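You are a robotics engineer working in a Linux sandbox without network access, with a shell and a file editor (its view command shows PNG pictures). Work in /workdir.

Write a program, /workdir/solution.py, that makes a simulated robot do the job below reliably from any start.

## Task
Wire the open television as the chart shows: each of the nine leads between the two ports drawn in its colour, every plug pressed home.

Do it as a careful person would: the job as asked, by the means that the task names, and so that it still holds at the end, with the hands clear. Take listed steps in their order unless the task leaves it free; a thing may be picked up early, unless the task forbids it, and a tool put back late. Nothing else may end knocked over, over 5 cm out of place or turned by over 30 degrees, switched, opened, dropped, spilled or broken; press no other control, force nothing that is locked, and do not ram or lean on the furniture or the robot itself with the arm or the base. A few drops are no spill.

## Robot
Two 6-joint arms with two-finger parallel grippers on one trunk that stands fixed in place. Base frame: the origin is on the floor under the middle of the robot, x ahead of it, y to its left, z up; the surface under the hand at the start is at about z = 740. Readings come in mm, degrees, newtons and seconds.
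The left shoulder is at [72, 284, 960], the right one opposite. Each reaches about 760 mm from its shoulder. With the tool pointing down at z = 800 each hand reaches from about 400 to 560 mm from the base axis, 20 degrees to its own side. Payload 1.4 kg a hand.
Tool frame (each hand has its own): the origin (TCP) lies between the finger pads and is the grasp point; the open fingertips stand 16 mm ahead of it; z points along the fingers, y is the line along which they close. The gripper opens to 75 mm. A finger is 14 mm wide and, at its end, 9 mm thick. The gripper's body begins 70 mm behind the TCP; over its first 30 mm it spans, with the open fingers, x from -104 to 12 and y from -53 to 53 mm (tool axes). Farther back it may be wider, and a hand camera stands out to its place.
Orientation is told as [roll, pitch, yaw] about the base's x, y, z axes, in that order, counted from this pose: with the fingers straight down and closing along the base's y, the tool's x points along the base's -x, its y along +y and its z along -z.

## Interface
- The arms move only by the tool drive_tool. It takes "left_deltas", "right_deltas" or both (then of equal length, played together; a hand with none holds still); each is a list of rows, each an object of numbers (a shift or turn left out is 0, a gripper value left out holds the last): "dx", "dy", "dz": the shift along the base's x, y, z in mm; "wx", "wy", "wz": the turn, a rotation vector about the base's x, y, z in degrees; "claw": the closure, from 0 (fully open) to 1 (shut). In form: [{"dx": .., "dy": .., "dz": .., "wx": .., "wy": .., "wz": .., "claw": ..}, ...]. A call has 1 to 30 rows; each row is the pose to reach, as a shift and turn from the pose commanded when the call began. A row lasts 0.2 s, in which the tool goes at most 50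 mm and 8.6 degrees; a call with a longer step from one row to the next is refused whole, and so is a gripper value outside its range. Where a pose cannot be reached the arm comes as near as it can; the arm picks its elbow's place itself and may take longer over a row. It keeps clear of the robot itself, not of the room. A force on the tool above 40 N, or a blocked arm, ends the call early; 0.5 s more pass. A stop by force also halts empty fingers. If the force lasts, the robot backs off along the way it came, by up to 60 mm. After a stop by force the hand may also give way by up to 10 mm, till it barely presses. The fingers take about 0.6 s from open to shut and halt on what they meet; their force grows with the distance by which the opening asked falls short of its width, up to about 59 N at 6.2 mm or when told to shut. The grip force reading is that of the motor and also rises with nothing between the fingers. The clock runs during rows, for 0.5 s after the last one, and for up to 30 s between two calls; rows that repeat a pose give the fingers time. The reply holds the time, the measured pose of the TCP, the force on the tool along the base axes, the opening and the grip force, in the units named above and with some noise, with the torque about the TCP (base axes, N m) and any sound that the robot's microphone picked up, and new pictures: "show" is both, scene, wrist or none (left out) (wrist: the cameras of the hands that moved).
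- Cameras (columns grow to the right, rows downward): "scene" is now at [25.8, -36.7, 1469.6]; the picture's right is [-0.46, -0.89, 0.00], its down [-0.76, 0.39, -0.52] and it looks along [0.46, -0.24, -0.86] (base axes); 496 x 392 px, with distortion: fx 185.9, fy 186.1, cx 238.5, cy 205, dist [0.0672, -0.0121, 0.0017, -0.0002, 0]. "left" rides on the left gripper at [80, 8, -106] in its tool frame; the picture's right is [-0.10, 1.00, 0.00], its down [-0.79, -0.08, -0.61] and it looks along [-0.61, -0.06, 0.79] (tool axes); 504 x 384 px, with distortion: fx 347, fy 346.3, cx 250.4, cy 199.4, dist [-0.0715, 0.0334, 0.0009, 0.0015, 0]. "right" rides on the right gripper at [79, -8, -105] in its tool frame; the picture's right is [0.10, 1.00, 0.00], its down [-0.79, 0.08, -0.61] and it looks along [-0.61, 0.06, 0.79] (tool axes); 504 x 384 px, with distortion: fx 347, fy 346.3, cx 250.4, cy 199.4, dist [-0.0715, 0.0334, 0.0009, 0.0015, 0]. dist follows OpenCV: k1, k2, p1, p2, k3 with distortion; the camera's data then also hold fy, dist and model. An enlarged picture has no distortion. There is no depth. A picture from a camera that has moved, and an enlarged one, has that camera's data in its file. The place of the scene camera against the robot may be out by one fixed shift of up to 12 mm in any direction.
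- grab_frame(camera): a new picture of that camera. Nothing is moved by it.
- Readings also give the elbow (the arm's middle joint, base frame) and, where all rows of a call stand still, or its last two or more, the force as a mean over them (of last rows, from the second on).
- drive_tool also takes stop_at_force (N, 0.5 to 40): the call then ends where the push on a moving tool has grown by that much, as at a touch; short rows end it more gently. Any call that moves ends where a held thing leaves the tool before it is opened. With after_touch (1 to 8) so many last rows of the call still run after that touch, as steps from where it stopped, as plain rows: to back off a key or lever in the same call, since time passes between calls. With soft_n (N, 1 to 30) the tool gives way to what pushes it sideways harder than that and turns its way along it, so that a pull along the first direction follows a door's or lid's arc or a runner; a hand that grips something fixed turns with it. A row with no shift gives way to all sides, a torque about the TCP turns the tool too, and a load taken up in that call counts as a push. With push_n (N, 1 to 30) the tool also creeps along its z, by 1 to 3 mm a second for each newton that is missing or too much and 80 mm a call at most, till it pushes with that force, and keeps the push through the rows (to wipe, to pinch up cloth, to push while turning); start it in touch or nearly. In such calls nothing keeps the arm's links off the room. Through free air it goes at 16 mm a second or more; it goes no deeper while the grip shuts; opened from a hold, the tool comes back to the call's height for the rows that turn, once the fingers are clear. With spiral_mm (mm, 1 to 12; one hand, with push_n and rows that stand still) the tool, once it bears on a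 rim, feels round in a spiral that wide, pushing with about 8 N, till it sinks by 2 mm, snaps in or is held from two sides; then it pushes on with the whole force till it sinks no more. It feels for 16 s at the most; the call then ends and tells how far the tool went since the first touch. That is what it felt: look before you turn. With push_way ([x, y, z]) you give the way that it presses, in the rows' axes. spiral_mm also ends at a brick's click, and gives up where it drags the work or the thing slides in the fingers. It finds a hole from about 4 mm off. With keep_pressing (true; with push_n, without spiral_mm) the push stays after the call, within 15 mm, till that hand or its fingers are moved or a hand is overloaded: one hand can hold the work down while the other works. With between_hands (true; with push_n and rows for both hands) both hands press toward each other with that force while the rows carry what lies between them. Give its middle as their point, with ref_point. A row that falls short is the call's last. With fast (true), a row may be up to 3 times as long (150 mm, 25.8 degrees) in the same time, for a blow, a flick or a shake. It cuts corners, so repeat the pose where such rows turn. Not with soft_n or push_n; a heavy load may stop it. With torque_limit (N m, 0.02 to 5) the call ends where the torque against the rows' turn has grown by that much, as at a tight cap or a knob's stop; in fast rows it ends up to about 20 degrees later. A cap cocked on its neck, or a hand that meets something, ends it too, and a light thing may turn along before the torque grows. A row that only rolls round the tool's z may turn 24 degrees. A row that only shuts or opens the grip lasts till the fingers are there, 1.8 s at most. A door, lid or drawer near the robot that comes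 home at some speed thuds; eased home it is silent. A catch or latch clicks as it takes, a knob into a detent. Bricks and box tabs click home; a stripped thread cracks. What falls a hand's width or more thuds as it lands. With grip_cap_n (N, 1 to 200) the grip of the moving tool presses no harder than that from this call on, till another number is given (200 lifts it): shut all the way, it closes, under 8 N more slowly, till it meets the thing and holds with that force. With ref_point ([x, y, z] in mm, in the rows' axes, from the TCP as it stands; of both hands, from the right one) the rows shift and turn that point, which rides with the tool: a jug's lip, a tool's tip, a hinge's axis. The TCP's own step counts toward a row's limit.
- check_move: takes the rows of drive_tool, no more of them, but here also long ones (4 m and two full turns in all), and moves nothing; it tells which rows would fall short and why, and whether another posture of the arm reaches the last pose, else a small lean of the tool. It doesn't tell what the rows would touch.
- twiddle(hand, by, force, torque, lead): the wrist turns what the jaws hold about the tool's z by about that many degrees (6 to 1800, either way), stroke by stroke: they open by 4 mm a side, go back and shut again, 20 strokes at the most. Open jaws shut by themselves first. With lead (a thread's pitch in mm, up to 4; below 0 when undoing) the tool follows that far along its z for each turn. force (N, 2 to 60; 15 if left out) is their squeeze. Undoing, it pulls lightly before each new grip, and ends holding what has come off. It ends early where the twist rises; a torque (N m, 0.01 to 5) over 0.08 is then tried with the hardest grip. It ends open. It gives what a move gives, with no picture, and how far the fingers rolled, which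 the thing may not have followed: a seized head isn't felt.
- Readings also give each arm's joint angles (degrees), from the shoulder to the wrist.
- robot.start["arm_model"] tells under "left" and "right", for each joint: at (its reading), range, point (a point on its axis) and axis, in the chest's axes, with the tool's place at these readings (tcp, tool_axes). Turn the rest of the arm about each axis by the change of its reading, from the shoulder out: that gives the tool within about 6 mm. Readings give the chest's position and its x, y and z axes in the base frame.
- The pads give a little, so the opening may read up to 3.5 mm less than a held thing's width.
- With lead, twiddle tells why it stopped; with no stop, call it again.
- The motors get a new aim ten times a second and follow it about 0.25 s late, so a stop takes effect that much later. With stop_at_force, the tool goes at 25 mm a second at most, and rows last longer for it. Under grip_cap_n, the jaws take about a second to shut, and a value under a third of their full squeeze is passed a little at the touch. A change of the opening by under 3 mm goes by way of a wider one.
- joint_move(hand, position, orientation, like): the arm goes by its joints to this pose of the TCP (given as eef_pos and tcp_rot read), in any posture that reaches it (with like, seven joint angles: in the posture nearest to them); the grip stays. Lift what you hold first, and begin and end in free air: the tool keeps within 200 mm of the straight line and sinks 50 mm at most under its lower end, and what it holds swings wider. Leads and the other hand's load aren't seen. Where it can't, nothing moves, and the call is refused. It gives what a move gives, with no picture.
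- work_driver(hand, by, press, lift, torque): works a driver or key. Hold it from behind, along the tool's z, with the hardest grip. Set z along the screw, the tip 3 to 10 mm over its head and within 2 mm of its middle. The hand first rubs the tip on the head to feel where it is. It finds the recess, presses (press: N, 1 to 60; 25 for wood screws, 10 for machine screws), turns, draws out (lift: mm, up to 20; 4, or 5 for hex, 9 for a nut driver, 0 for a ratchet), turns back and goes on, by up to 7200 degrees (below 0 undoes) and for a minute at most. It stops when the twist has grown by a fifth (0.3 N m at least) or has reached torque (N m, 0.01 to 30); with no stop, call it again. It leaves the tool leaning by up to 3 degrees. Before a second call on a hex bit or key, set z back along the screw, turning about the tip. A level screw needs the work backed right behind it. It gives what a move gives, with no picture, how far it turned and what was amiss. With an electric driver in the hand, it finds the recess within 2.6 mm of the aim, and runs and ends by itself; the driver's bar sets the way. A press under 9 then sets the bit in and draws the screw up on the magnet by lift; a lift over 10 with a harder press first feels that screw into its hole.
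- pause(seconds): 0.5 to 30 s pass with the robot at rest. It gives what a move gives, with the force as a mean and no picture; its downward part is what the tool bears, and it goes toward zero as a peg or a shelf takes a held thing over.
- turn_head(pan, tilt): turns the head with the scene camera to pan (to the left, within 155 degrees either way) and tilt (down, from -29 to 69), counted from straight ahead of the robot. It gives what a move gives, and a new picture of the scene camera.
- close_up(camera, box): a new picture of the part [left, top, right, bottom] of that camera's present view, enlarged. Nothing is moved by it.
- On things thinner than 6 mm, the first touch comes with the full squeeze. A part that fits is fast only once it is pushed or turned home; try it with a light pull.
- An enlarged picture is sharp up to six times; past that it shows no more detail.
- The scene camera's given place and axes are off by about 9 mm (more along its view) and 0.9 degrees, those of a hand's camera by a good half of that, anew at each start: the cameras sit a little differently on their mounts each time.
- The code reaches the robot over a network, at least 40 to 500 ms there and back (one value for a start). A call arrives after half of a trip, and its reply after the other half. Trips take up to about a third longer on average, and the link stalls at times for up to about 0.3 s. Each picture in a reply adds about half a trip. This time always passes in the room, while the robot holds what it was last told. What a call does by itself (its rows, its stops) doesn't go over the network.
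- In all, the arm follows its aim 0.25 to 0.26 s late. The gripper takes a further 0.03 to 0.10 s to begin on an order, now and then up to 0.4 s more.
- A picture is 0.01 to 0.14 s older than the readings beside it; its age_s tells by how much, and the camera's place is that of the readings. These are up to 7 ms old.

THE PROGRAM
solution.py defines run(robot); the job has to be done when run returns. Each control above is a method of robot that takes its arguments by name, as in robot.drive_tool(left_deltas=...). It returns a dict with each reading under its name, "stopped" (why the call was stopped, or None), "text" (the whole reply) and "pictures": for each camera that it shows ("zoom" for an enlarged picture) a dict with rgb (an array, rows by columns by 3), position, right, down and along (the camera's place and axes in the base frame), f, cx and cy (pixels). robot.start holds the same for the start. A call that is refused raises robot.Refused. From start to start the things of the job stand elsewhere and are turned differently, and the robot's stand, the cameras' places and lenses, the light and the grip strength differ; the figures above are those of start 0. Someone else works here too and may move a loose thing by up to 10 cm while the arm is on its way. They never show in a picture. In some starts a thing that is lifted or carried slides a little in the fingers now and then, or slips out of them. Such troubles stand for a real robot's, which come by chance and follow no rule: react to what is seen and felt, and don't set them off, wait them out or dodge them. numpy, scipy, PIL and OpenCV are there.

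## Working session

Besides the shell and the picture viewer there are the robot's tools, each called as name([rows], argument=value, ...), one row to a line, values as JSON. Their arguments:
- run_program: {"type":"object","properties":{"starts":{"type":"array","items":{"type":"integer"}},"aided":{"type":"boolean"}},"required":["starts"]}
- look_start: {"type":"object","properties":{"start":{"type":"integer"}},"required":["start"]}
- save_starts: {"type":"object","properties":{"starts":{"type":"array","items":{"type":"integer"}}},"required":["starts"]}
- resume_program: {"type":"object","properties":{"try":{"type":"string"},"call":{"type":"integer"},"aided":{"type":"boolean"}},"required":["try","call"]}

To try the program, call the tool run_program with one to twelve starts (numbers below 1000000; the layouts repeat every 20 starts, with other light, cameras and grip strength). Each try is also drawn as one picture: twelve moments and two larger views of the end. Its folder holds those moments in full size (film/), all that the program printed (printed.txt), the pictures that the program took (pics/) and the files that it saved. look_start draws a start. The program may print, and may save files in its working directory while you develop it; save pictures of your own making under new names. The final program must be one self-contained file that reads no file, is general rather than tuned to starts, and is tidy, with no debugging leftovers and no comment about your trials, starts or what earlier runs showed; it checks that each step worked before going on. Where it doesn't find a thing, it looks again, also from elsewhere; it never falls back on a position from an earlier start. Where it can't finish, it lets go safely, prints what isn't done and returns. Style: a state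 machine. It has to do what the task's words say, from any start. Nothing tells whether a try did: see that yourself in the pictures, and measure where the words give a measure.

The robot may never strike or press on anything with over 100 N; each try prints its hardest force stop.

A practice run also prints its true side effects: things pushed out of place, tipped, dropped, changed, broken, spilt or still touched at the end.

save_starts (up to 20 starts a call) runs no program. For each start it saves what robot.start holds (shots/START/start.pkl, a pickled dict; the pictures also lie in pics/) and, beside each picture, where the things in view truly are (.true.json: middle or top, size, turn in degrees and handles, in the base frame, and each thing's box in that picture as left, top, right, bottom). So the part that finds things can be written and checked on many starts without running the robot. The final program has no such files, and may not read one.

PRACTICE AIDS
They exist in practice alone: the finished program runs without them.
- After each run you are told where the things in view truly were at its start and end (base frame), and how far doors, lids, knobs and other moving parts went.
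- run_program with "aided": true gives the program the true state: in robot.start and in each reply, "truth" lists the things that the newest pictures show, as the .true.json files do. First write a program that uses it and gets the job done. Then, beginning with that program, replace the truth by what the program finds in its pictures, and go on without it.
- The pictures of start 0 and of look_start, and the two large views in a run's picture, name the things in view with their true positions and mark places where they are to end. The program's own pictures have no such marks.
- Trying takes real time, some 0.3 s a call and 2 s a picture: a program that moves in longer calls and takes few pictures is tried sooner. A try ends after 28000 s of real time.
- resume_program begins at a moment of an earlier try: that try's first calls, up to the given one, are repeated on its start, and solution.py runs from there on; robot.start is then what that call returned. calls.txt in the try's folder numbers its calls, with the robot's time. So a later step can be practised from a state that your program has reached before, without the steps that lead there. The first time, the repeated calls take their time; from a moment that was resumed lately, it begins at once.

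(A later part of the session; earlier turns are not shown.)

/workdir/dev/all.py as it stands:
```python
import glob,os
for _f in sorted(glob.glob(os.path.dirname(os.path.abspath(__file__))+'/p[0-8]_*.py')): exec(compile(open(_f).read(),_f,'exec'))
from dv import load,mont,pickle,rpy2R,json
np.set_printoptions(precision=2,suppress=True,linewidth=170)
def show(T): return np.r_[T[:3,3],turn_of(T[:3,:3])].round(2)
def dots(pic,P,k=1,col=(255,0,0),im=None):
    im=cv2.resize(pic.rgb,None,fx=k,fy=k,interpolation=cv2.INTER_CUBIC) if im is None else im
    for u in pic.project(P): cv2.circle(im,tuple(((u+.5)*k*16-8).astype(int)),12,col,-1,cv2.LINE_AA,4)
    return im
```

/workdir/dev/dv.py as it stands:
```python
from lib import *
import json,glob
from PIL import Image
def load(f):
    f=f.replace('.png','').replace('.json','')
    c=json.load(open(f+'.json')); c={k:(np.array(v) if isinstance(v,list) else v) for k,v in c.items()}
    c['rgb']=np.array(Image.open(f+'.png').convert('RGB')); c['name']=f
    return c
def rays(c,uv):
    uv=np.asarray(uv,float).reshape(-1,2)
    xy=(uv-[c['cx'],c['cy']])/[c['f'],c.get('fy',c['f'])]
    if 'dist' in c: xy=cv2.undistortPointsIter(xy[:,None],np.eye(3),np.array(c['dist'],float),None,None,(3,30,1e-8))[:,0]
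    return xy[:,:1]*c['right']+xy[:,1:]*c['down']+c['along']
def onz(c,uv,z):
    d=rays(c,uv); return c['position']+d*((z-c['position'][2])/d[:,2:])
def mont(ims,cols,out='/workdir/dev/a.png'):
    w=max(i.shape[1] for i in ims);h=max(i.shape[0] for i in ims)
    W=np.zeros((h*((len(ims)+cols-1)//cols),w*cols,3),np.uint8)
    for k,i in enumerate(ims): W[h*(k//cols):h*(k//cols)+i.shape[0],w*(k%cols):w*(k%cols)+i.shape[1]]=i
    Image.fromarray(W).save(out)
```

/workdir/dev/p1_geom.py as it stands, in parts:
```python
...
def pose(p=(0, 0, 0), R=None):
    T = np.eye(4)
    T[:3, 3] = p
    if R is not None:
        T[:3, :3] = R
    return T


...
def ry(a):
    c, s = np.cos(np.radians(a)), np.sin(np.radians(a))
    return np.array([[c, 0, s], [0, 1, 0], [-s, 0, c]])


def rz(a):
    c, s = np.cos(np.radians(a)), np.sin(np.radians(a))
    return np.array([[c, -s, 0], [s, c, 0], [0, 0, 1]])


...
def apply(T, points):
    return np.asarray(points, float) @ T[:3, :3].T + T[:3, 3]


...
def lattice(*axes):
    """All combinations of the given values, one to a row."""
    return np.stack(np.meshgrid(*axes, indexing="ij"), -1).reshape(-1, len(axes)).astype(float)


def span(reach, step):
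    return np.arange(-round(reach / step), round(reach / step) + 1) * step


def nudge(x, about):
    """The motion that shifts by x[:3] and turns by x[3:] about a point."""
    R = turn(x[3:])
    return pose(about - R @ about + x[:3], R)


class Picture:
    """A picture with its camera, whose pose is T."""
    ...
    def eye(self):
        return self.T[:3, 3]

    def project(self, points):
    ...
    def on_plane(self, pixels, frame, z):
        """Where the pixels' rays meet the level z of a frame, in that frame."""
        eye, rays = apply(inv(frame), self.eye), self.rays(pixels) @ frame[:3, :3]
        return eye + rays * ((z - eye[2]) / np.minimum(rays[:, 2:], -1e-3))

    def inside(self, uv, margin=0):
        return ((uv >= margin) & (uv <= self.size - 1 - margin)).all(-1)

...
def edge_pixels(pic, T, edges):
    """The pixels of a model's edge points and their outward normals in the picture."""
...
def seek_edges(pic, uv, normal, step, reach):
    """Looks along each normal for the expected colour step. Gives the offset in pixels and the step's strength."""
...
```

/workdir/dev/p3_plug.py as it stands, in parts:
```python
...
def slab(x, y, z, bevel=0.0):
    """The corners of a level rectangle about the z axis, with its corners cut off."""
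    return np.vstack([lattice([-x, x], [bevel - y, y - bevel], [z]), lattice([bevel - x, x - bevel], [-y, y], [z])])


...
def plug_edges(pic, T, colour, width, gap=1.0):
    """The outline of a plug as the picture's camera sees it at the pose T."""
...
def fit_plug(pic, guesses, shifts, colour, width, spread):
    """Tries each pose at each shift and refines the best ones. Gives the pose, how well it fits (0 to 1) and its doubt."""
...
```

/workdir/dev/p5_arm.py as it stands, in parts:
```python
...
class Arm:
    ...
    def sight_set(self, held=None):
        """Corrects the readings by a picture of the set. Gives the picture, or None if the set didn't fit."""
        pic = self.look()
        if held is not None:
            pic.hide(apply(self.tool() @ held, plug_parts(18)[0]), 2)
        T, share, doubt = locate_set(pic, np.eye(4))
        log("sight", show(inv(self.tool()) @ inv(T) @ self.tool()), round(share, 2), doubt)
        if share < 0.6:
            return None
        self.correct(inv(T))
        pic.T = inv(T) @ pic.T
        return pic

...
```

View /workdir/dev/a.png

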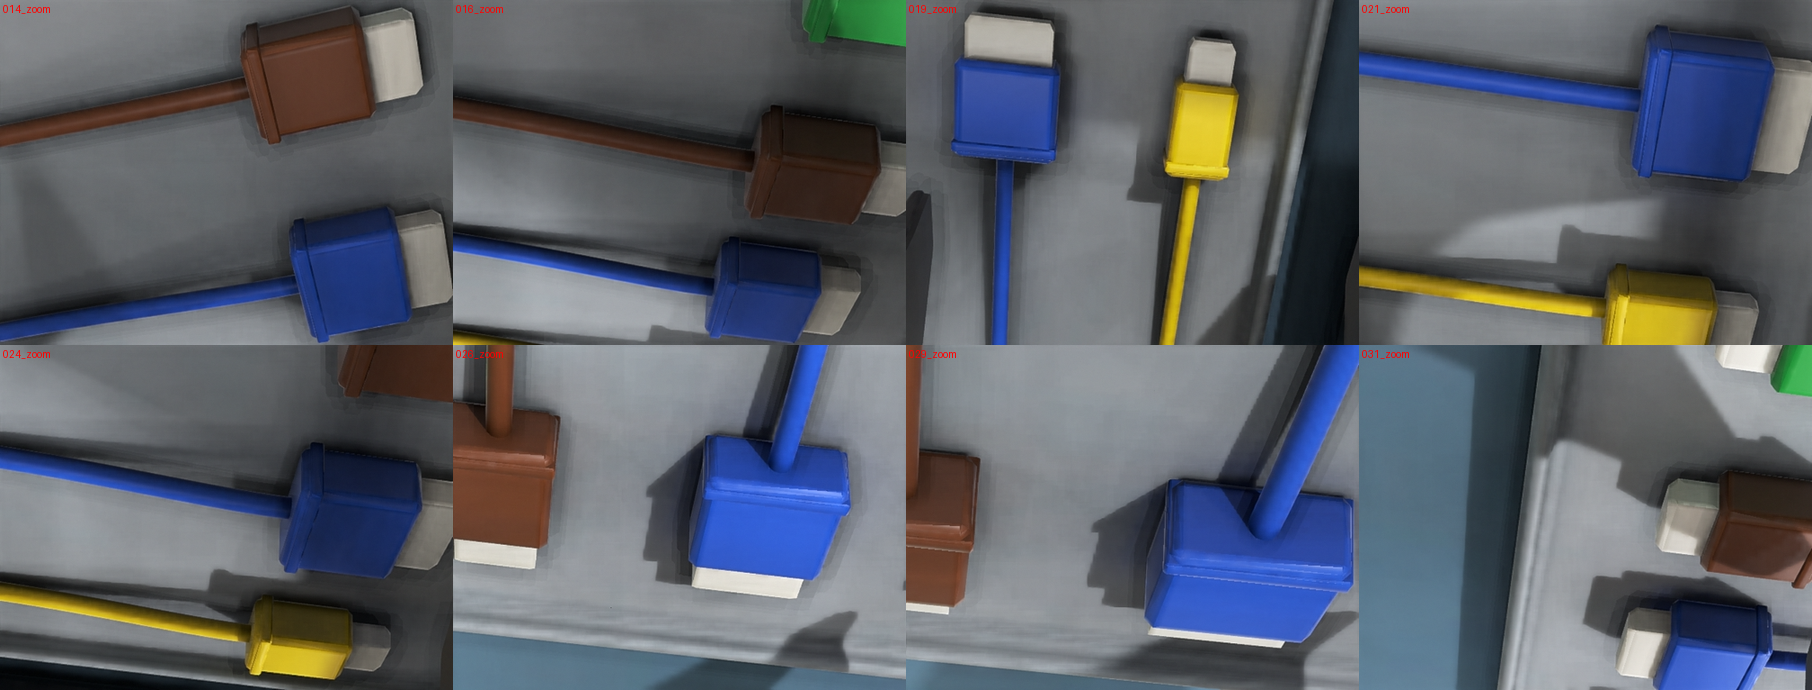

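```bash
cd /workdir/dev; cat > shape.py <<'E'
from all import *
import all as A
from scipy.optimize import least_squares
G=globals()
names='bev cx cy c0 c1 tx ty tl tcx tcz tcy back hx'.split()
p0=np.array([.7,.3,.3,22,23.3,2.5,1.5,7,.8,1.2,.8,24,4.5])
def parts(width,p):
    bev,cx,cy,c0,c1,tx,ty,tl,tcx,tcz,tcy,back,x=p;y=width/2
    body=np.vstack([slab(x-bev,y-bev,-tl),slab(x,y,-tl-bev,bev),slab(x,y,bev-back,bev),slab(x-bev,y-bev,-back)])
    collar=np.vstack([slab(x+cx,y+cy,-c0,.3),slab(x+cx,y+cy,-c1,.3)])
    tongue=np.vstack([slab(tx,y-ty,-tl),slab(tx,y-ty,-tcz),slab(tx-tcx,y-ty-tcy,0)])
    return body,collar,tongue
items=[(14,'brown',14,(330,85),0),(14,'blue',18,(390,300),0),(16,'blue',18,(370,325),0),(19,'blue',18,(110,105),0),(19,'yellow',11,(335,130),0),(24,'yellow',11,(345,320),0),(26,'blue',18,(350,190),1),(29,'blue',18,(385,250),1),(21,'blue',18,(400,115),0),(24,'blue',18,(395,185),0)]
import cv2
V=[]
for n,col,w,uv,far in items:
    pic=Picture(load(f'../runs/026_start0/pics/{n:03d}_zoom.png'))
    c=pic.on_plane([uv],np.eye(4),748)[0];R=rz(180*far)@ry(-90)
    T,sh,d=fit_plug(pic,[pose(c,rz(a)@R)@pose([0,0,13]) for a in (-4,0,4)],lattice(span(6,.7),span(6,.7),[-10,0,10]),col,w,(10,10,10,4,4,4))
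    print(n,col,sh,show(T));V.append([pic,col,w,T])
def sdist(pic,T,w,p,pts):
    ds=[]
    for part in parts(w,p):
        h=cv2.convexHull(pic.project(apply(T,part)).astype(np.float32))
        ds.append([cv2.pointPolygonTest(h,tuple(map(float,u)),True) for u in pts])
    return np.array(ds)
p=p0.copy()
for it in range(3):
    A.plug_edges.__globals__['plug_parts']=lambda w:parts(w,p)
    obs=[]
    for pic,col,w,T in V:
        e=plug_edges(pic,T,col,w,0.5);uv,nr=edge_pixels(pic,T,e);ok=pic.inside(uv,6)
        m,s=seek_edges(pic,uv,nr,e[:,9:],6-it);ok&=s>0.1
        obs.append(((uv+m[:,None]*nr)[ok],e[ok,2]>-p[7]+.01))
    def res(x):
        out=[(x[:13]-p0)*np.r_[np.ones(11)*.5,30,.5]]
        for k,((pic,col,w,T),(pts,tong)) in enumerate(zip(V,obs)):
            dx=x[13+6*k:19+6*k];D=sdist(pic,T@nudge(dx,np.array([0,0,-12.])),w,x[:13],pts)
            out+=[np.where(tong,D[2],D[:2].max(0)),dx[3:]*.5]
        return np.concatenate(out)
    def jac(x):
        r=res(x);return np.stack([(res(x+0.03*e)-r)/0.03 for e in np.eye(len(x))],1)
    r=least_squares(res,np.r_[p,np.zeros(6*len(V))],jac,loss='soft_l1',f_scale=.7,max_nfev=8)
    p=r.x[:13]
    for k,v in enumerate(V): v[3]=v[3]@nudge(r.x[13+6*k:19+6*k],np.array([0,0,-12.]))
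    print(dict(zip(names,p.round(2).tolist())),np.median(abs(r.fun)))
ims=[]
for pic,col,w,T in V:
    u=pic.project(apply(T,[0,0,-12]));im=dots(pic,apply(T,plug_edges(pic,T,col,w)[:,:3]),2)
    im=np.pad(im,((240,240),(240,240),(0,0)));x,y=(2*u).astype(int)+240;ims.append(im[y-200:y+200,x-200:x+200]);print(col,apply(T,[0,0,-12]))
mont(ims,5)
E
python shape.py
```

```text
14 brown 0.8695165457901212 [ 266.44 -232.14  734.42    6.    -87.39   -4.63]
14 blue 0.8969072164948454 [ 266.07 -196.57  732.39   -5.55  -88.85    6.91]
16 blue 0.6107102136028457 [ 265.75 -203.19  739.69   -1.27  -92.16   -2.25]
19 blue 0.9012301623443912 [ 265.56 -200.5   733.99   -1.49  -86.2     2.96]
19 yellow 0.8555555555555555 [ 266.23 -164.62  726.66    4.45  -90.86   -2.81]
24 yellow 0.6216598551049061 [ 266.   -166.2   738.34   -2.68  -90.02    3.63]
26 blue 0.7280705789950161 [ 525.96 -198.82  732.42  125.2     1.85  127.03]
29 blue 0.5704323684844856 [ 503.   -198.92  746.92  127.9     1.64  124.9 ]
21 blue 0.8260869565217391 [ 264.36 -194.72  731.29    0.48  -86.64    1.71]
24 blue 0.4177132087048664 [ 266.5  -198.55  740.83   -2.34  -89.94    0.63]
{'bev': 0.79, 'cx': 0.63, 'cy': 0.36, 'c0': 21.66, 'c1': 23.22, 'tx': 2.19, 'ty': 1.31, 'tl': 7.39, 'tcx': 1.26, 'tcz': 1.28, 'tcy': 0.95, 'back': 24.06, 'hx': 4.26} 0.4137316185333778
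{'bev': 0.79, 'cx': 0.43, 'cy': 0.38, 'c0': 21.81, 'c1': 23.66, 'tx': 2.38, 'ty': 1.29, 'tl': 7.52, 'tcx': 0.92, 'tcz': 1.31, 'tcy': 0.9, 'back': 24.25, 'hx': 4.43} 0.28322153828280117
{'bev': 0.83, 'cx': 0.38, 'cy': 0.36, 'c0': 21.77, 'c1': 23.58, 'tx': 2.32, 'ty': 1.28, 'tl': 7.53, 'tcx': 0.85, 'tcz': 1.35, 'tcy': 0.87, 'back': 24.24, 'hx': 4.49} 0.2854925023701542
brown [ 278.21 -231.13  732.07]
blue [ 277.79 -196.29  731.92]
blue [ 273.28 -190.67  730.45]
blue [ 278.39 -200.71  730.87]
yellow [ 278.19 -164.46  727.29]
yellow [ 274.56 -154.93  731.14]
blue [ 515.15 -198.65  731.76]
blue [ 494.71 -198.66  745.77]
blue [ 276.16 -194.71  731.33]
blue [ 274.66 -190.77  732.78]
```

View /workdir/dev/a.png

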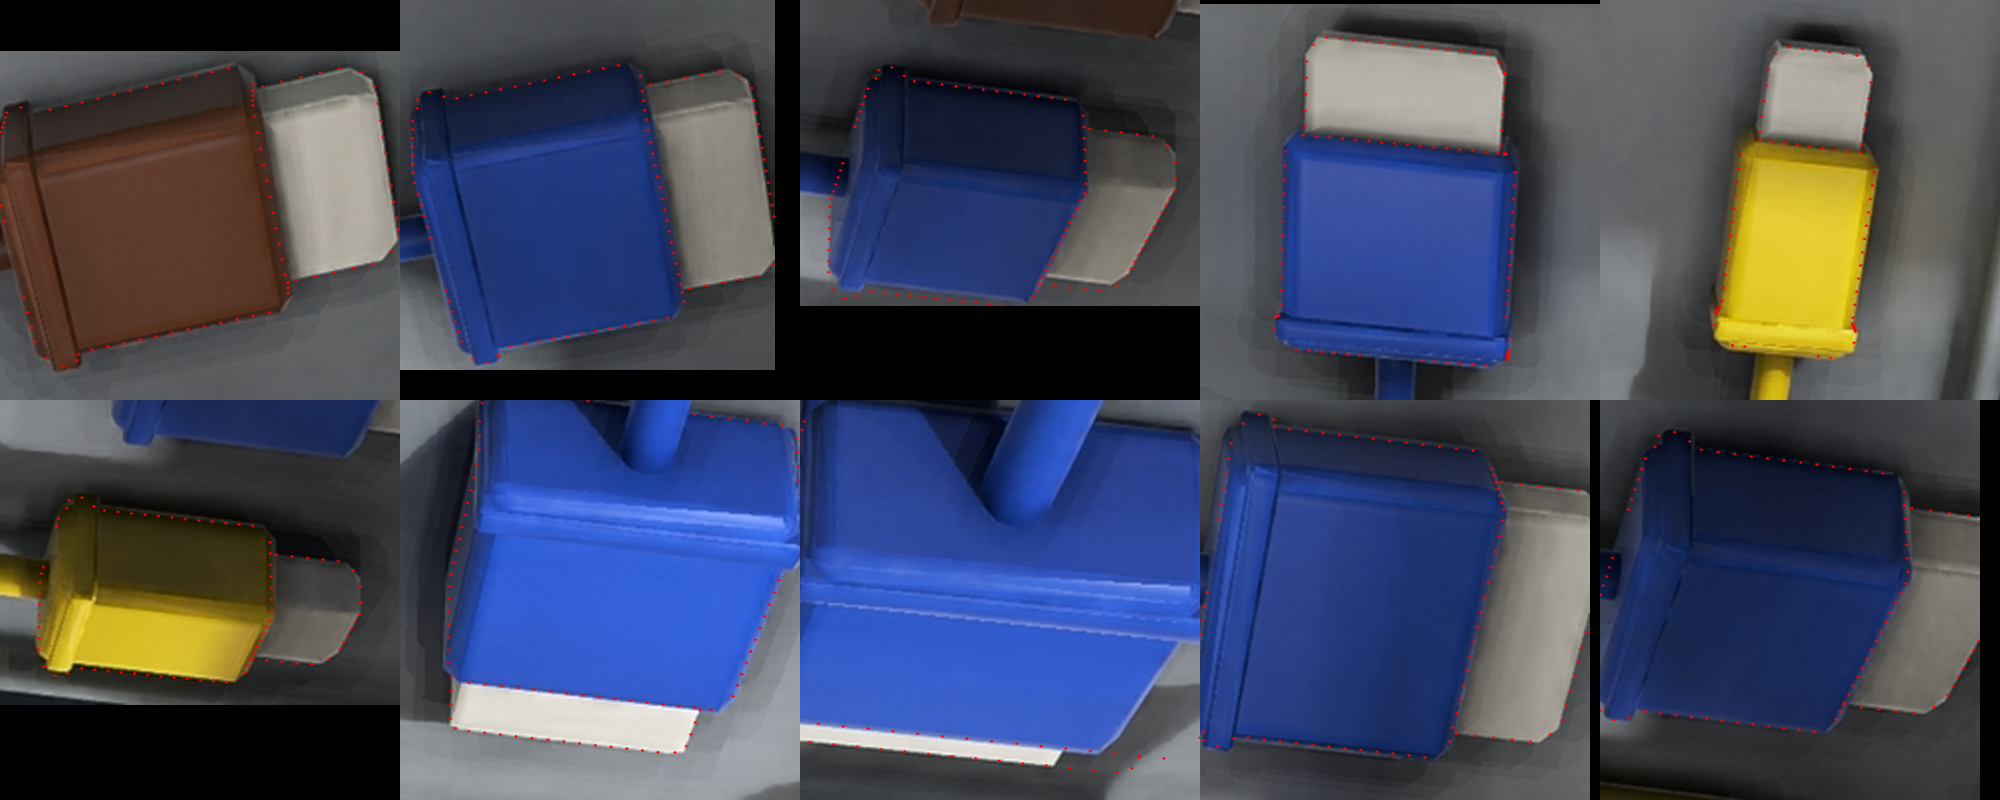

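```bash
cd /workdir; ls; ls dev; wc -l dev/*.py; cat dev/p1_geom.py
```

```text
dev
pics
runs
shots
solution.py
start0
a.png
all.py
b.png
ba0.pkl
ba0.py
ba1.pkl
ba1.py
dv.py
e1.py
e10.py
e11.py
e12.py
e13.py
e14.py
e15.py
e16.py
e17.py
e18.py
e2.py
e3.py
e4.py
e5.py
e6.py
e7.py
e8.py
e9.py
ecommon.py
fing.py
fing2.py
fitrect.py
held.py
kin0.py
lay.py
layouts.pkl
lib.py
m.py
m0.png
m12.png
m18.png
m6.png
mk.sh
mont.py
ortho.py
p0_dbg.py
p1_geom.py
p2_tv.py
p3_plug.py
p4_hand.py
p5_arm.py
plate.pkl
plate.py
plate2.py
shape.py
t.py
v.sh
zv.py
    9 dev/all.py
   53 dev/ba0.py
   57 dev/ba1.py
   20 dev/dv.py
   16 dev/e1.py
   17 dev/e10.py
   23 dev/e11.py
   21 dev/e12.py
   13 dev/e13.py
   23 dev/e14.py
   27 dev/e15.py
   23 dev/e16.py
   16 dev/e17.py
   13 dev/e18.py
   19 dev/e2.py
   21 dev/e3.py
   15 dev/e4.py
   26 dev/e5.py
   10 dev/e6.py
   15 dev/e7.py
   21 dev/e8.py
   20 dev/e9.py
   84 dev/ecommon.py
   29 dev/fing.py
   59 dev/fing2.py
   29 dev/fitrect.py
   28 dev/held.py
   17 dev/kin0.py
   15 dev/lay.py
   83 dev/lib.py
   17 dev/m.py
   10 dev/mont.py
   19 dev/ortho.py
   17 dev/p0_dbg.py
  239 dev/p1_geom.py
   82 dev/p2_tv.py
   81 dev/p3_plug.py
   83 dev/p4_hand.py
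  159 dev/p5_arm.py
   16 dev/plate.py
   18 dev/plate2.py
   51 dev/shape.py
    7 dev/t.py
   11 dev/zv.py
 1632 total
import cv2
import numpy as np
from scipy.spatial.transform import Rotation

# ---------------------------------------------------------------- geometry
# Poses are 4 x 4 matrices; lengths are in mm and angles in degrees.

UP = np.array([0.0, 0.0, 1.0])


def pose(p=(0, 0, 0), R=None):
    T = np.eye(4)
    T[:3, 3] = p
    if R is not None:
        T[:3, :3] = R
    return T


def turn(vector):
    """The rotation matrix of a rotation vector."""
    return Rotation.from_rotvec(np.radians(vector)).as_matrix()


def turn_of(R):
    return np.degrees(Rotation.from_matrix(R).as_rotvec())


def rx(a):
    c, s = np.cos(np.radians(a)), np.sin(np.radians(a))
    return np.array([[1, 0, 0], [0, c, -s], [0, s, c]])


def ry(a):
    c, s = np.cos(np.radians(a)), np.sin(np.radians(a))
    return np.array([[c, 0, s], [0, 1, 0], [-s, 0, c]])


def rz(a):
    c, s = np.cos(np.radians(a)), np.sin(np.radians(a))
    return np.array([[c, -s, 0], [s, c, 0], [0, 0, 1]])


def inv(T):
    return pose(-T[:3, :3].T @ T[:3, 3], T[:3, :3].T)


def apply(T, points):
    return np.asarray(points, float) @ T[:3, :3].T + T[:3, 3]


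def norm(v):
    return np.linalg.norm(v, axis=-1)


def unit(v):
    v = np.asarray(v, float)
    return v / np.maximum(norm(v), 1e-9)[..., None]


def heading(v):
    return np.degrees(np.arctan2(v[1], v[0]))


def wrap(a):
    return (a + 180) % 360 - 180


def lattice(*axes):
    """All combinations of the given values, one to a row."""
    return np.stack(np.meshgrid(*axes, indexing="ij"), -1).reshape(-1, len(axes)).astype(float)


def span(reach, step):
    return np.arange(-round(reach / step), round(reach / step) + 1) * step


def nudge(x, about):
    """The motion that shifts by x[:3] and turns by x[3:] about a point."""
    R = turn(x[3:])
    return pose(about - R @ about + x[:3], R)


class Picture:
    """A picture with its camera, whose pose is T."""

    def __init__(self, data):
        self.rgb = np.asarray(data["rgb"])
        self.size = np.array(self.rgb.shape[1::-1])
        axes = np.column_stack([data["right"], data["down"], data["along"]])
        self.T = pose(data["position"], Rotation.from_matrix(axes).as_matrix())
        self.f = np.array([data["f"], data.get("fy", data["f"])], float)
        self.c = np.array([data["cx"], data["cy"]], float)
        self.dist = np.array(data.get("dist", np.zeros(5)), float)
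        self.log = np.log(cv2.GaussianBlur(self.rgb.astype(np.float32), (0, 0), 0.7) + 12)
        self.mask = np.zeros(self.rgb.shape[:2], np.uint8)

    @property
    def eye(self):
        return self.T[:3, 3]

    def project(self, points):
        q = (np.asarray(points, float) - self.eye) @ self.T[:3, :3]
        depth = np.maximum(q[..., 2], 1e-3)
        x, y = np.clip(q[..., 0] / depth, -2, 2), np.clip(q[..., 1] / depth, -2, 2)
        if self.dist.any():
            k1, k2, p1, p2, k3 = self.dist
            r = x * x + y * y
            g = 1 + r * (k1 + r * (k2 + r * k3))
            x, y = x * g + 2 * p1 * x * y + p2 * (r + 2 * x * x), y * g + p1 * (r + 2 * y * y) + 2 * p2 * x * y
        return np.stack([x, y], -1) * self.f + self.c

    def rays(self, pixels):
        xy = (np.asarray(pixels, float).reshape(-1, 2) - self.c) / self.f
        if self.dist.any():
            xy = cv2.undistortPointsIter(xy[:, None], np.eye(3), self.dist, None, None, (3, 30, 1e-8))[:, 0]
        return unit(np.c_[xy, np.ones(len(xy))] @ self.T[:3, :3].T)

    def on_plane(self, pixels, frame, z):
        """Where the pixels' rays meet the level z of a frame, in that frame."""
        eye, rays = apply(inv(frame), self.eye), self.rays(pixels) @ frame[:3, :3]
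        return eye + rays * ((z - eye[2]) / np.minimum(rays[:, 2:], -1e-3))

    def inside(self, uv, margin=0):
        return ((uv >= margin) & (uv <= self.size - 1 - margin)).all(-1)

    def hide(self, points, margin=0):
        """Marks what lies behind the convex body of these points as not to be used."""
        hull = cv2.convexHull(np.round(self.project(points)).astype(np.int32))
        cv2.fillConvexPoly(self.mask, hull, 1)
        if margin:
            cv2.polylines(self.mask, [hull], True, 1, 2 * margin)

    def shows(self, uv, margin=0):
        return self.inside(uv, margin) & (sample(self.mask, uv) == 0)


def sample(image, uv):
    """The image's values at pixels of any array shape."""
    flat = np.asarray(uv, np.float32).reshape(-1, 2)
    count, width = len(flat), 1024
    flat = np.concatenate([flat, np.zeros((-count % width or width, 2), np.float32)]).reshape(-1, width, 2)
    out = cv2.remap(image, flat, None, cv2.INTER_LINEAR, borderMode=cv2.BORDER_REPLICATE)
    return out.reshape(-1, *image.shape[2:])[:count].reshape(uv.shape[:-1] + image.shape[2:])


class Edges:
    """Points on a model's edges: place, tangent, outward direction and the step in log colour from outside to inside."""

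    def __init__(self):
        self.rows = []

    def line(self, a, b, out, step, gap, trim=0.0):
        a, b = np.array(a, float), np.array(b, float)
        length = norm(b - a) - 2 * trim
        count = max(int(round(length / gap)), 1)
        for k in range(count):
            along = trim + length * (k + 0.5) / count
            self.rows.append(np.r_[a + unit(b - a) * along, unit(b - a), out, step])

    def rectangle(self, x0, x1, y0, y1, z, step, gap, trim):
        self.line((x0, y0, z), (x0, y1, z), (-1, 0, 0), step, gap, trim)
        self.line((x1, y0, z), (x1, y1, z), (1, 0, 0), step, gap, trim)
        self.line((x0, y0, z), (x1, y0, z), (0, -1, 0), step, gap, trim)
        self.line((x0, y1, z), (x1, y1, z), (0, 1, 0), step, gap, trim)

    def done(self):
        return np.array(self.rows)


def edge_pixels(pic, T, edges):
    """The pixels of a model's edge points and their outward normals in the picture."""
    P = apply(T, edges[:, :3])
    uv = pic.project(P)
    along = unit(pic.project(P + 0.2 * edges[:, 3:6] @ T[:3, :3].T) - uv)
    normal = along[:, ::-1] * [1, -1]
    outward = pic.project(P + 0.2 * edges[:, 6:9] @ T[:3, :3].T) - uv
    return uv, normal * np.where((normal * outward).sum(1) < 0, -1, 1)[:, None]


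def contrast(change, step):
    """How strongly a change of log colour goes the expected way; with a step of zero, any way counts."""
    return np.where(step.any(-1), (change * step).sum(-1), 0.5 * norm(change))


def seek_edges(pic, uv, normal, step, reach):
    """Looks along each normal for the expected colour step. Gives the offset in pixels and the step's strength."""
    offsets = np.arange(-reach - 2, reach + 3.0)
    side = normal[:, None, ::-1] * [1, -1]
    line = uv[:, None] + offsets[None, :, None] * normal[:, None]
    colours = sum(sample(pic.log, line + k * side) for k in (-1, 0, 1)) / 3
    slope = contrast(colours[:, :-2] - colours[:, 2:], step[:, None])
    near = 1 - 0.5 * (offsets[2:-2] / (reach + 1)) ** 2
    peak = (slope[:, 1:-1] >= slope[:, :-2]) & (slope[:, 1:-1] >= slope[:, 2:])
    best = (np.where(peak, np.sqrt(np.maximum(slope[:, 1:-1], 0)), 0) * near).argmax(1)
    rows = np.arange(len(uv))
    a, b, c = slope[rows, best], slope[rows, best + 1], slope[rows, best + 2]
    fine = np.clip(0.5 * (a - c) / np.minimum(a - 2 * b + c, -1e-6), -0.5, 0.5)
    return offsets[best + 2] + fine, np.where(peak[rows, best], b, 0)


def score_shifts(pic, T, edges, shifts, gap, cap=0.3):
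    """How well a model's edges fit the picture at each shift of its pose T, probing a gap of pixels to both sides."""
    normal = edge_pixels(pic, T, edges)[1]
    uv = pic.project(apply(T, edges[:, :3]) + shifts[:, None])
    change = sample(pic.log, uv - gap * normal) - sample(pic.log, uv + gap * normal)
    return (np.clip(contrast(change, edges[:, 9:12]), -cap, cap) * pic.inside(uv)).mean(1) / cap


def fit_edges(pic, T, edges, spread, reaches, about=None, prior=None, floor=0.06):
    """Moves a model's pose T till its edges lie on those of the picture.

    spread: how far each of the six freedoms (in the model's axes, turns about a point) may be from
    the prior. Gives the pose, the share of the edge points that fit, and each freedom's uncertainty.
    """
    about = edges[:, :3].mean(0) if about is None else np.array(about, float)
    prior = T if prior is None else prior
    spread = np.maximum(np.array(spread, float), 1e-3)
    share, doubt = 0.0, spread
    for reach in reaches:
        uv, normal = edge_pixels(pic, T, edges)
        use = pic.shows(uv, 3)
        if use.sum() < 6:
            return T, 0.0, spread
        uv, normal, part = uv[use], normal[use], edges[use]
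        miss, strength = seek_edges(pic, uv, normal, part[:, 9:12], reach)
        moved = [pic.project(apply(T @ nudge(d, about), part[:, :3])) for d in 0.05 * np.eye(6)]
        J = np.stack([((m - uv) * normal).sum(1) / 0.05 for m in moved], 1)
        weight = np.clip(strength / floor - 1, 0, 1)
        away = inv(prior) @ T
        away = np.r_[apply(away, about) - about, turn_of(away[:3, :3])]
        x, noise = np.zeros(6), max(reach / 2.5, 1.0)
        for scale in (2.0, 1.4, 1.0, 0.7, 0.5, 0.5):
            w = weight / (1 + ((miss - J @ x) / (scale * noise)) ** 2) ** 2 / noise ** 2
            H = J.T @ (J * w[:, None]) + np.diag(spread ** -2.0)
            x = np.linalg.solve(H, J.T @ (w * miss) - away / spread ** 2)
        T = T @ nudge(x, about)
        share = float((weight * (abs(miss - J @ x) < 1.5 * noise)).mean())
        doubt = np.sqrt(np.diag(np.linalg.inv(H)))
    return T, share, doubt
```

```bash
cd /workdir/dev; cat p0_dbg.py p2_tv.py p3_plug.py
```

```text
import numpy as np
np.set_printoptions(precision=1,suppress=True,linewidth=200)
def show(T): return np.r_[T[:3,3],turn_of(T[:3,:3])].round(1)
def showd(T): return np.r_[T[:3,3],turn_of(T[:3,:3]@DOWN)].round(1)
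_LOG=None
def P(*a):
    global _LOG
    if _LOG is None: _LOG=open('log.txt','w')
    print(*a,file=_LOG,flush=True)
def log(*a):
    if a[0]=='  drive':
        _,arm,n,o,r=a
        extra=[l for l in r['text'].split('\n') if not l.startswith(('left_','right_','chest','head pan','clock','left joints','right joints','Picture','picture')) and l.strip()]
        P(f"  #{getattr(arm.rig,'calls',0)} {arm.name[0]} t={r['clock']:.0f} n={n}",showd(arm.tool()),'F',arm.get('force'),'w',arm.get('grip_width'),arm.get('grip_force'),' | '.join(extra)[:330])
    else: P(*a)
def truth(r,name):
    P('   truth',[(t['centre'],t['yaw'],t.get('tilt')) for t in r.get('truth',[]) if t['name']==name])


# ---------------------------------------------------------------- the television
# The set's frame: x away from its speakers' edge, y along that edge, z = 0 at the ports' tops.

BOARD_Z = -11.5
GREEN, AMBER, BLUE = (-0.45, 0.75, -0.3), (0.55, 0.15, -0.7), (-0.55, -0.15, 0.7)
BLACK, WHITE = (-0.33, -0.33, -0.33), (0.33, 0.33, 0.33)
BOARDS = [  # x from, x to, y from, y to, z, colour against the chassis
    (54.2, 184.2, -54, 116, BOARD_Z, GREEN),
    (54, 184.5, 155.8, 306, BOARD_Z, AMBER),
    (201, 229.5, 222.6, 279, BOARD_Z, WHITE),
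    (200.5, 230.5, 56, 186, BOARD_Z, GREEN),
    (201.5, 230.3, -69, -19, BOARD_Z, BLUE),
    (92, 176.4, -94, -70, BOARD_Z, AMBER),
    (-17, 9, 62, 114, BOARD_Z, GREEN),
    (-19.2, 19.2, -88.2, 16, -13.5, BLACK),
    (-19.2, 19.2, 153.8, 258, -13.5, BLACK),
    (-16.3, 16.3, 268.5, 324.5, -13.5, BLACK),
]
SOCKETS = np.array([  # x, y and the width of the plug that fits
    (0, 0, 11), (-4, 80, 11), (0, 170, 11), (0, 286, 14), (70, 6, 11), (70, 52, 11),
    (70, 98, 11), (70, 284, 14), (104, -36, 14), (124, 98, 18), (124, 174, 18), (152, -82, 14),
    (168, -6, 14), (168, 58, 18), (166, 284, 11), (215, -50, 14), (215, 128, 18), (215, 244, 11),
], float)
SLOT_DEPTH, SLOT_PLAY = 5.6, 2.4  # a slot's size along x; how much narrower than its plug's body it is


def board_edges():
    edges = Edges()
    for *outline, colour in BOARDS:
        edges.rectangle(*outline, colour, gap=7, trim=3)
    return edges.done()


def slot_edges(sockets, gap=2.5):
    edges = Edges()
    for x, y, width in sockets:
        a, b = SLOT_DEPTH / 2 + 0.25, (width - SLOT_PLAY) / 2 + 0.25
        edges.rectangle(x - a, x + a, y - b, y + b, 0, BLACK, gap, trim=0.8)
    return edges.done()


BOARD_EDGES = board_edges()
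SET_EDGES = np.vstack([BOARD_EDGES, slot_edges(SOCKETS)])


def search_set(pic, T, reach, yaws):
    """Slides and turns the set in its own plane to where the boards' colours fit best."""
    cell, low, high = 2.0, np.array([-25.0, -100.0]), np.array([237.0, 330.0])
    shape = tuple(((high - low) / cell).astype(int))
    model = np.zeros((*shape, 3), np.float32)
    for x0, x1, y0, y1, _, colour in BOARDS:
        (i0, j0), (i1, j1) = np.round((np.array([[x0, y0], [x1, y1]]) - low) / cell).astype(int)
        model[i0:i1, j0:j1] = colour

    def detail(image):
        return cv2.GaussianBlur(image, (0, 0), 1) - cv2.GaussianBlur(image, (0, 0), 5)

    model, pad = detail(model), int(reach / cell)
    i, j = np.meshgrid(np.arange(-pad, shape[0] + pad), np.arange(-pad, shape[1] + pad), indexing="ij")
    grid = np.dstack([low[0] + (i + 0.5) * cell, low[1] + (j + 0.5) * cell, np.full(i.shape, BOARD_Z)])
    pivot = np.append((low + high) / 2, 0)
    best = -np.inf, T
    for yaw in yaws:
        turned = T @ nudge(np.array([0, 0, 0, 0, 0, yaw], float), pivot)
        uv = pic.project(apply(turned, grid))
        seen = pic.shows(uv).astype(np.uint8)
        flat = np.clip(detail(sample(pic.log, uv)), -0.2, 0.2) * cv2.erode(seen, np.ones((5, 5), np.uint8))[..., None]
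        score = cv2.matchTemplate(flat, model, cv2.TM_CCORR)
        a, b = np.unravel_index(score.argmax(), score.shape)
        if score[a, b] > best[0]:
            best = score[a, b], turned @ pose([(a - pad) * cell, (b - pad) * cell, 0])
    return best[1]


def locate_set(pic, T, reach=30, yaws=(-6, -3, 0, 3, 6), spread=(20, 20, 15, 4, 4, 5)):
    """The set's pose from one picture and a guess T, with the share of its edges that fit and its uncertainty."""
    start = search_set(pic, T, reach, yaws)
    about = pic.on_plane(pic.c * [1, 0.7], start, 0)[0]
    rough = fit_edges(pic, start, BOARD_EDGES, spread, (12, 8, 5), about)[0]
    return fit_edges(pic, rough, SET_EDGES, spread, (4, 3, 2), about, prior=start)


# ---------------------------------------------------------------- plugs
# A plug's frame: the origin at the tip of its tongue, z the way it goes in, y along its width.

TONGUE, PLUG_LENGTH, PLUG_THICKNESS = 7.0, 24.0, 9.0
COLOURS = {
    "yellow": (225, 195, 45), "blue": (45, 75, 175), "brown": (100, 55, 40),
    "green": (35, 135, 55), "white": (200, 200, 198), "pink": (215, 95, 150),
    "purple": (115, 50, 170), "red": (190, 35, 35), "orange": (220, 105, 30),
}


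def chroma(log):
    return log - np.mean(log, axis=-1, keepdims=True)


def hue_of(colour):
    """The direction in log colour in which a lead stands out."""
    return np.array(WHITE) if colour == "white" else unit(chroma(np.log(np.array(COLOURS[colour]) + 12.0)))


def slab(x, y, z, bevel=0.0):
    """The corners of a level rectangle about the z axis, with its corners cut off."""
    return np.vstack([lattice([-x, x], [bevel - y, y - bevel], [z]), lattice([bevel - x, x - bevel], [-y, y], [z])])


def plug_parts(width):
    """The corners of a plug's body, collar and tongue."""
    x, y = PLUG_THICKNESS / 2, width / 2
    body = np.vstack([slab(x - 0.7, y - 0.7, -7), slab(x, y, -7.7, 0.7), slab(x, y, -23.3, 0.7), slab(x - 0.7, y - 0.7, -24)])
    collar = np.vstack([slab(x + 0.3, y + 0.3, -22, 0.3), slab(x + 0.3, y + 0.3, -23.3, 0.3)])
    tongue = np.vstack([slab(2.5, y - 1.5, -7), slab(2.5, y - 1.5, -1.2), slab(1.7, y - 2.3, 0)])
    return body, collar, tongue


def plug_edges(pic, T, colour, width, gap=1.0):
    """The outline of a plug as the picture's camera sees it at the pose T."""
    eye = apply(inv(T), pic.eye)
    parts = plug_parts(width)
    pixels = [pic.project(apply(T, part)).astype(np.float32) for part in parts]
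    rings = [cv2.convexHull(uv, returnPoints=False)[:, 0] for uv in pixels]
    from_behind = eye[2] < -TONGUE
    covers = ([1] if from_behind else [1, 2], [0], [0] if from_behind else [])
    hue, rows = hue_of(colour), []
    for k, (part, ring) in enumerate(zip(parts, rings)):
        for a, b in zip(part[ring], part[np.roll(ring, -1)]):
            count = int(norm(b - a) / gap - 0.2)
            out = unit(np.cross(b - a, a - eye))
            out = out * np.sign(out @ (a - part.mean(0)))
            for point in a + np.outer(np.arange(count) + 0.5, b - a) / max(count, 1):
                uv = pic.project(apply(T, point))
                within = [cv2.pointPolygonTest(pixels[j][rings[j]], tuple(uv), False) > 0 for j in range(3)]
                if any(within[j] for j in covers[k]) or (point[2] < -21 and abs(point[1]) < 2.5):
                    continue
                step = hue if k < 2 else -hue * within[0]
                if colour == "white" and (k == 2 or within[2]):
                    step = np.zeros(3)
                rows.append(np.r_[point, unit(b - a), out, step])
    return np.array(rows)


def fit_plug(pic, guesses, shifts, colour, width, spread):
    """Tries each pose at each shift and refines the best ones. Gives the pose, how well it fits (0 to 1) and its doubt."""
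    scale = pic.f[0] / norm(guesses[0][:3, 3] - pic.eye)
    ranked = []
    for T in guesses:
        edges = plug_edges(pic, T, colour, width, 1.5)
        edges = edges[pic.shows(pic.project(apply(T, edges[:, :3]))) | (edges[:, 2] > -TONGUE)]
        score = score_shifts(pic, T, edges, shifts, max(0.8 * scale, 1.2))
        ranked.append((score.max(), pose(shifts[score.argmax()]) @ T))
    ranked.sort(key=lambda item: -item[0])
    best = None
    for _, start in ranked[:3]:
        T = start
        for reach in (1.2, 0.7, 0.35):
            edges = plug_edges(pic, T, colour, width)
            T, share, doubt = fit_edges(pic, T, edges, spread, [max(round(reach * scale), 2)] * 2, (0, 0, -12), start, 0.04)
        if best is None or share > best[1]:
            best = T, share, doubt
    return best
```

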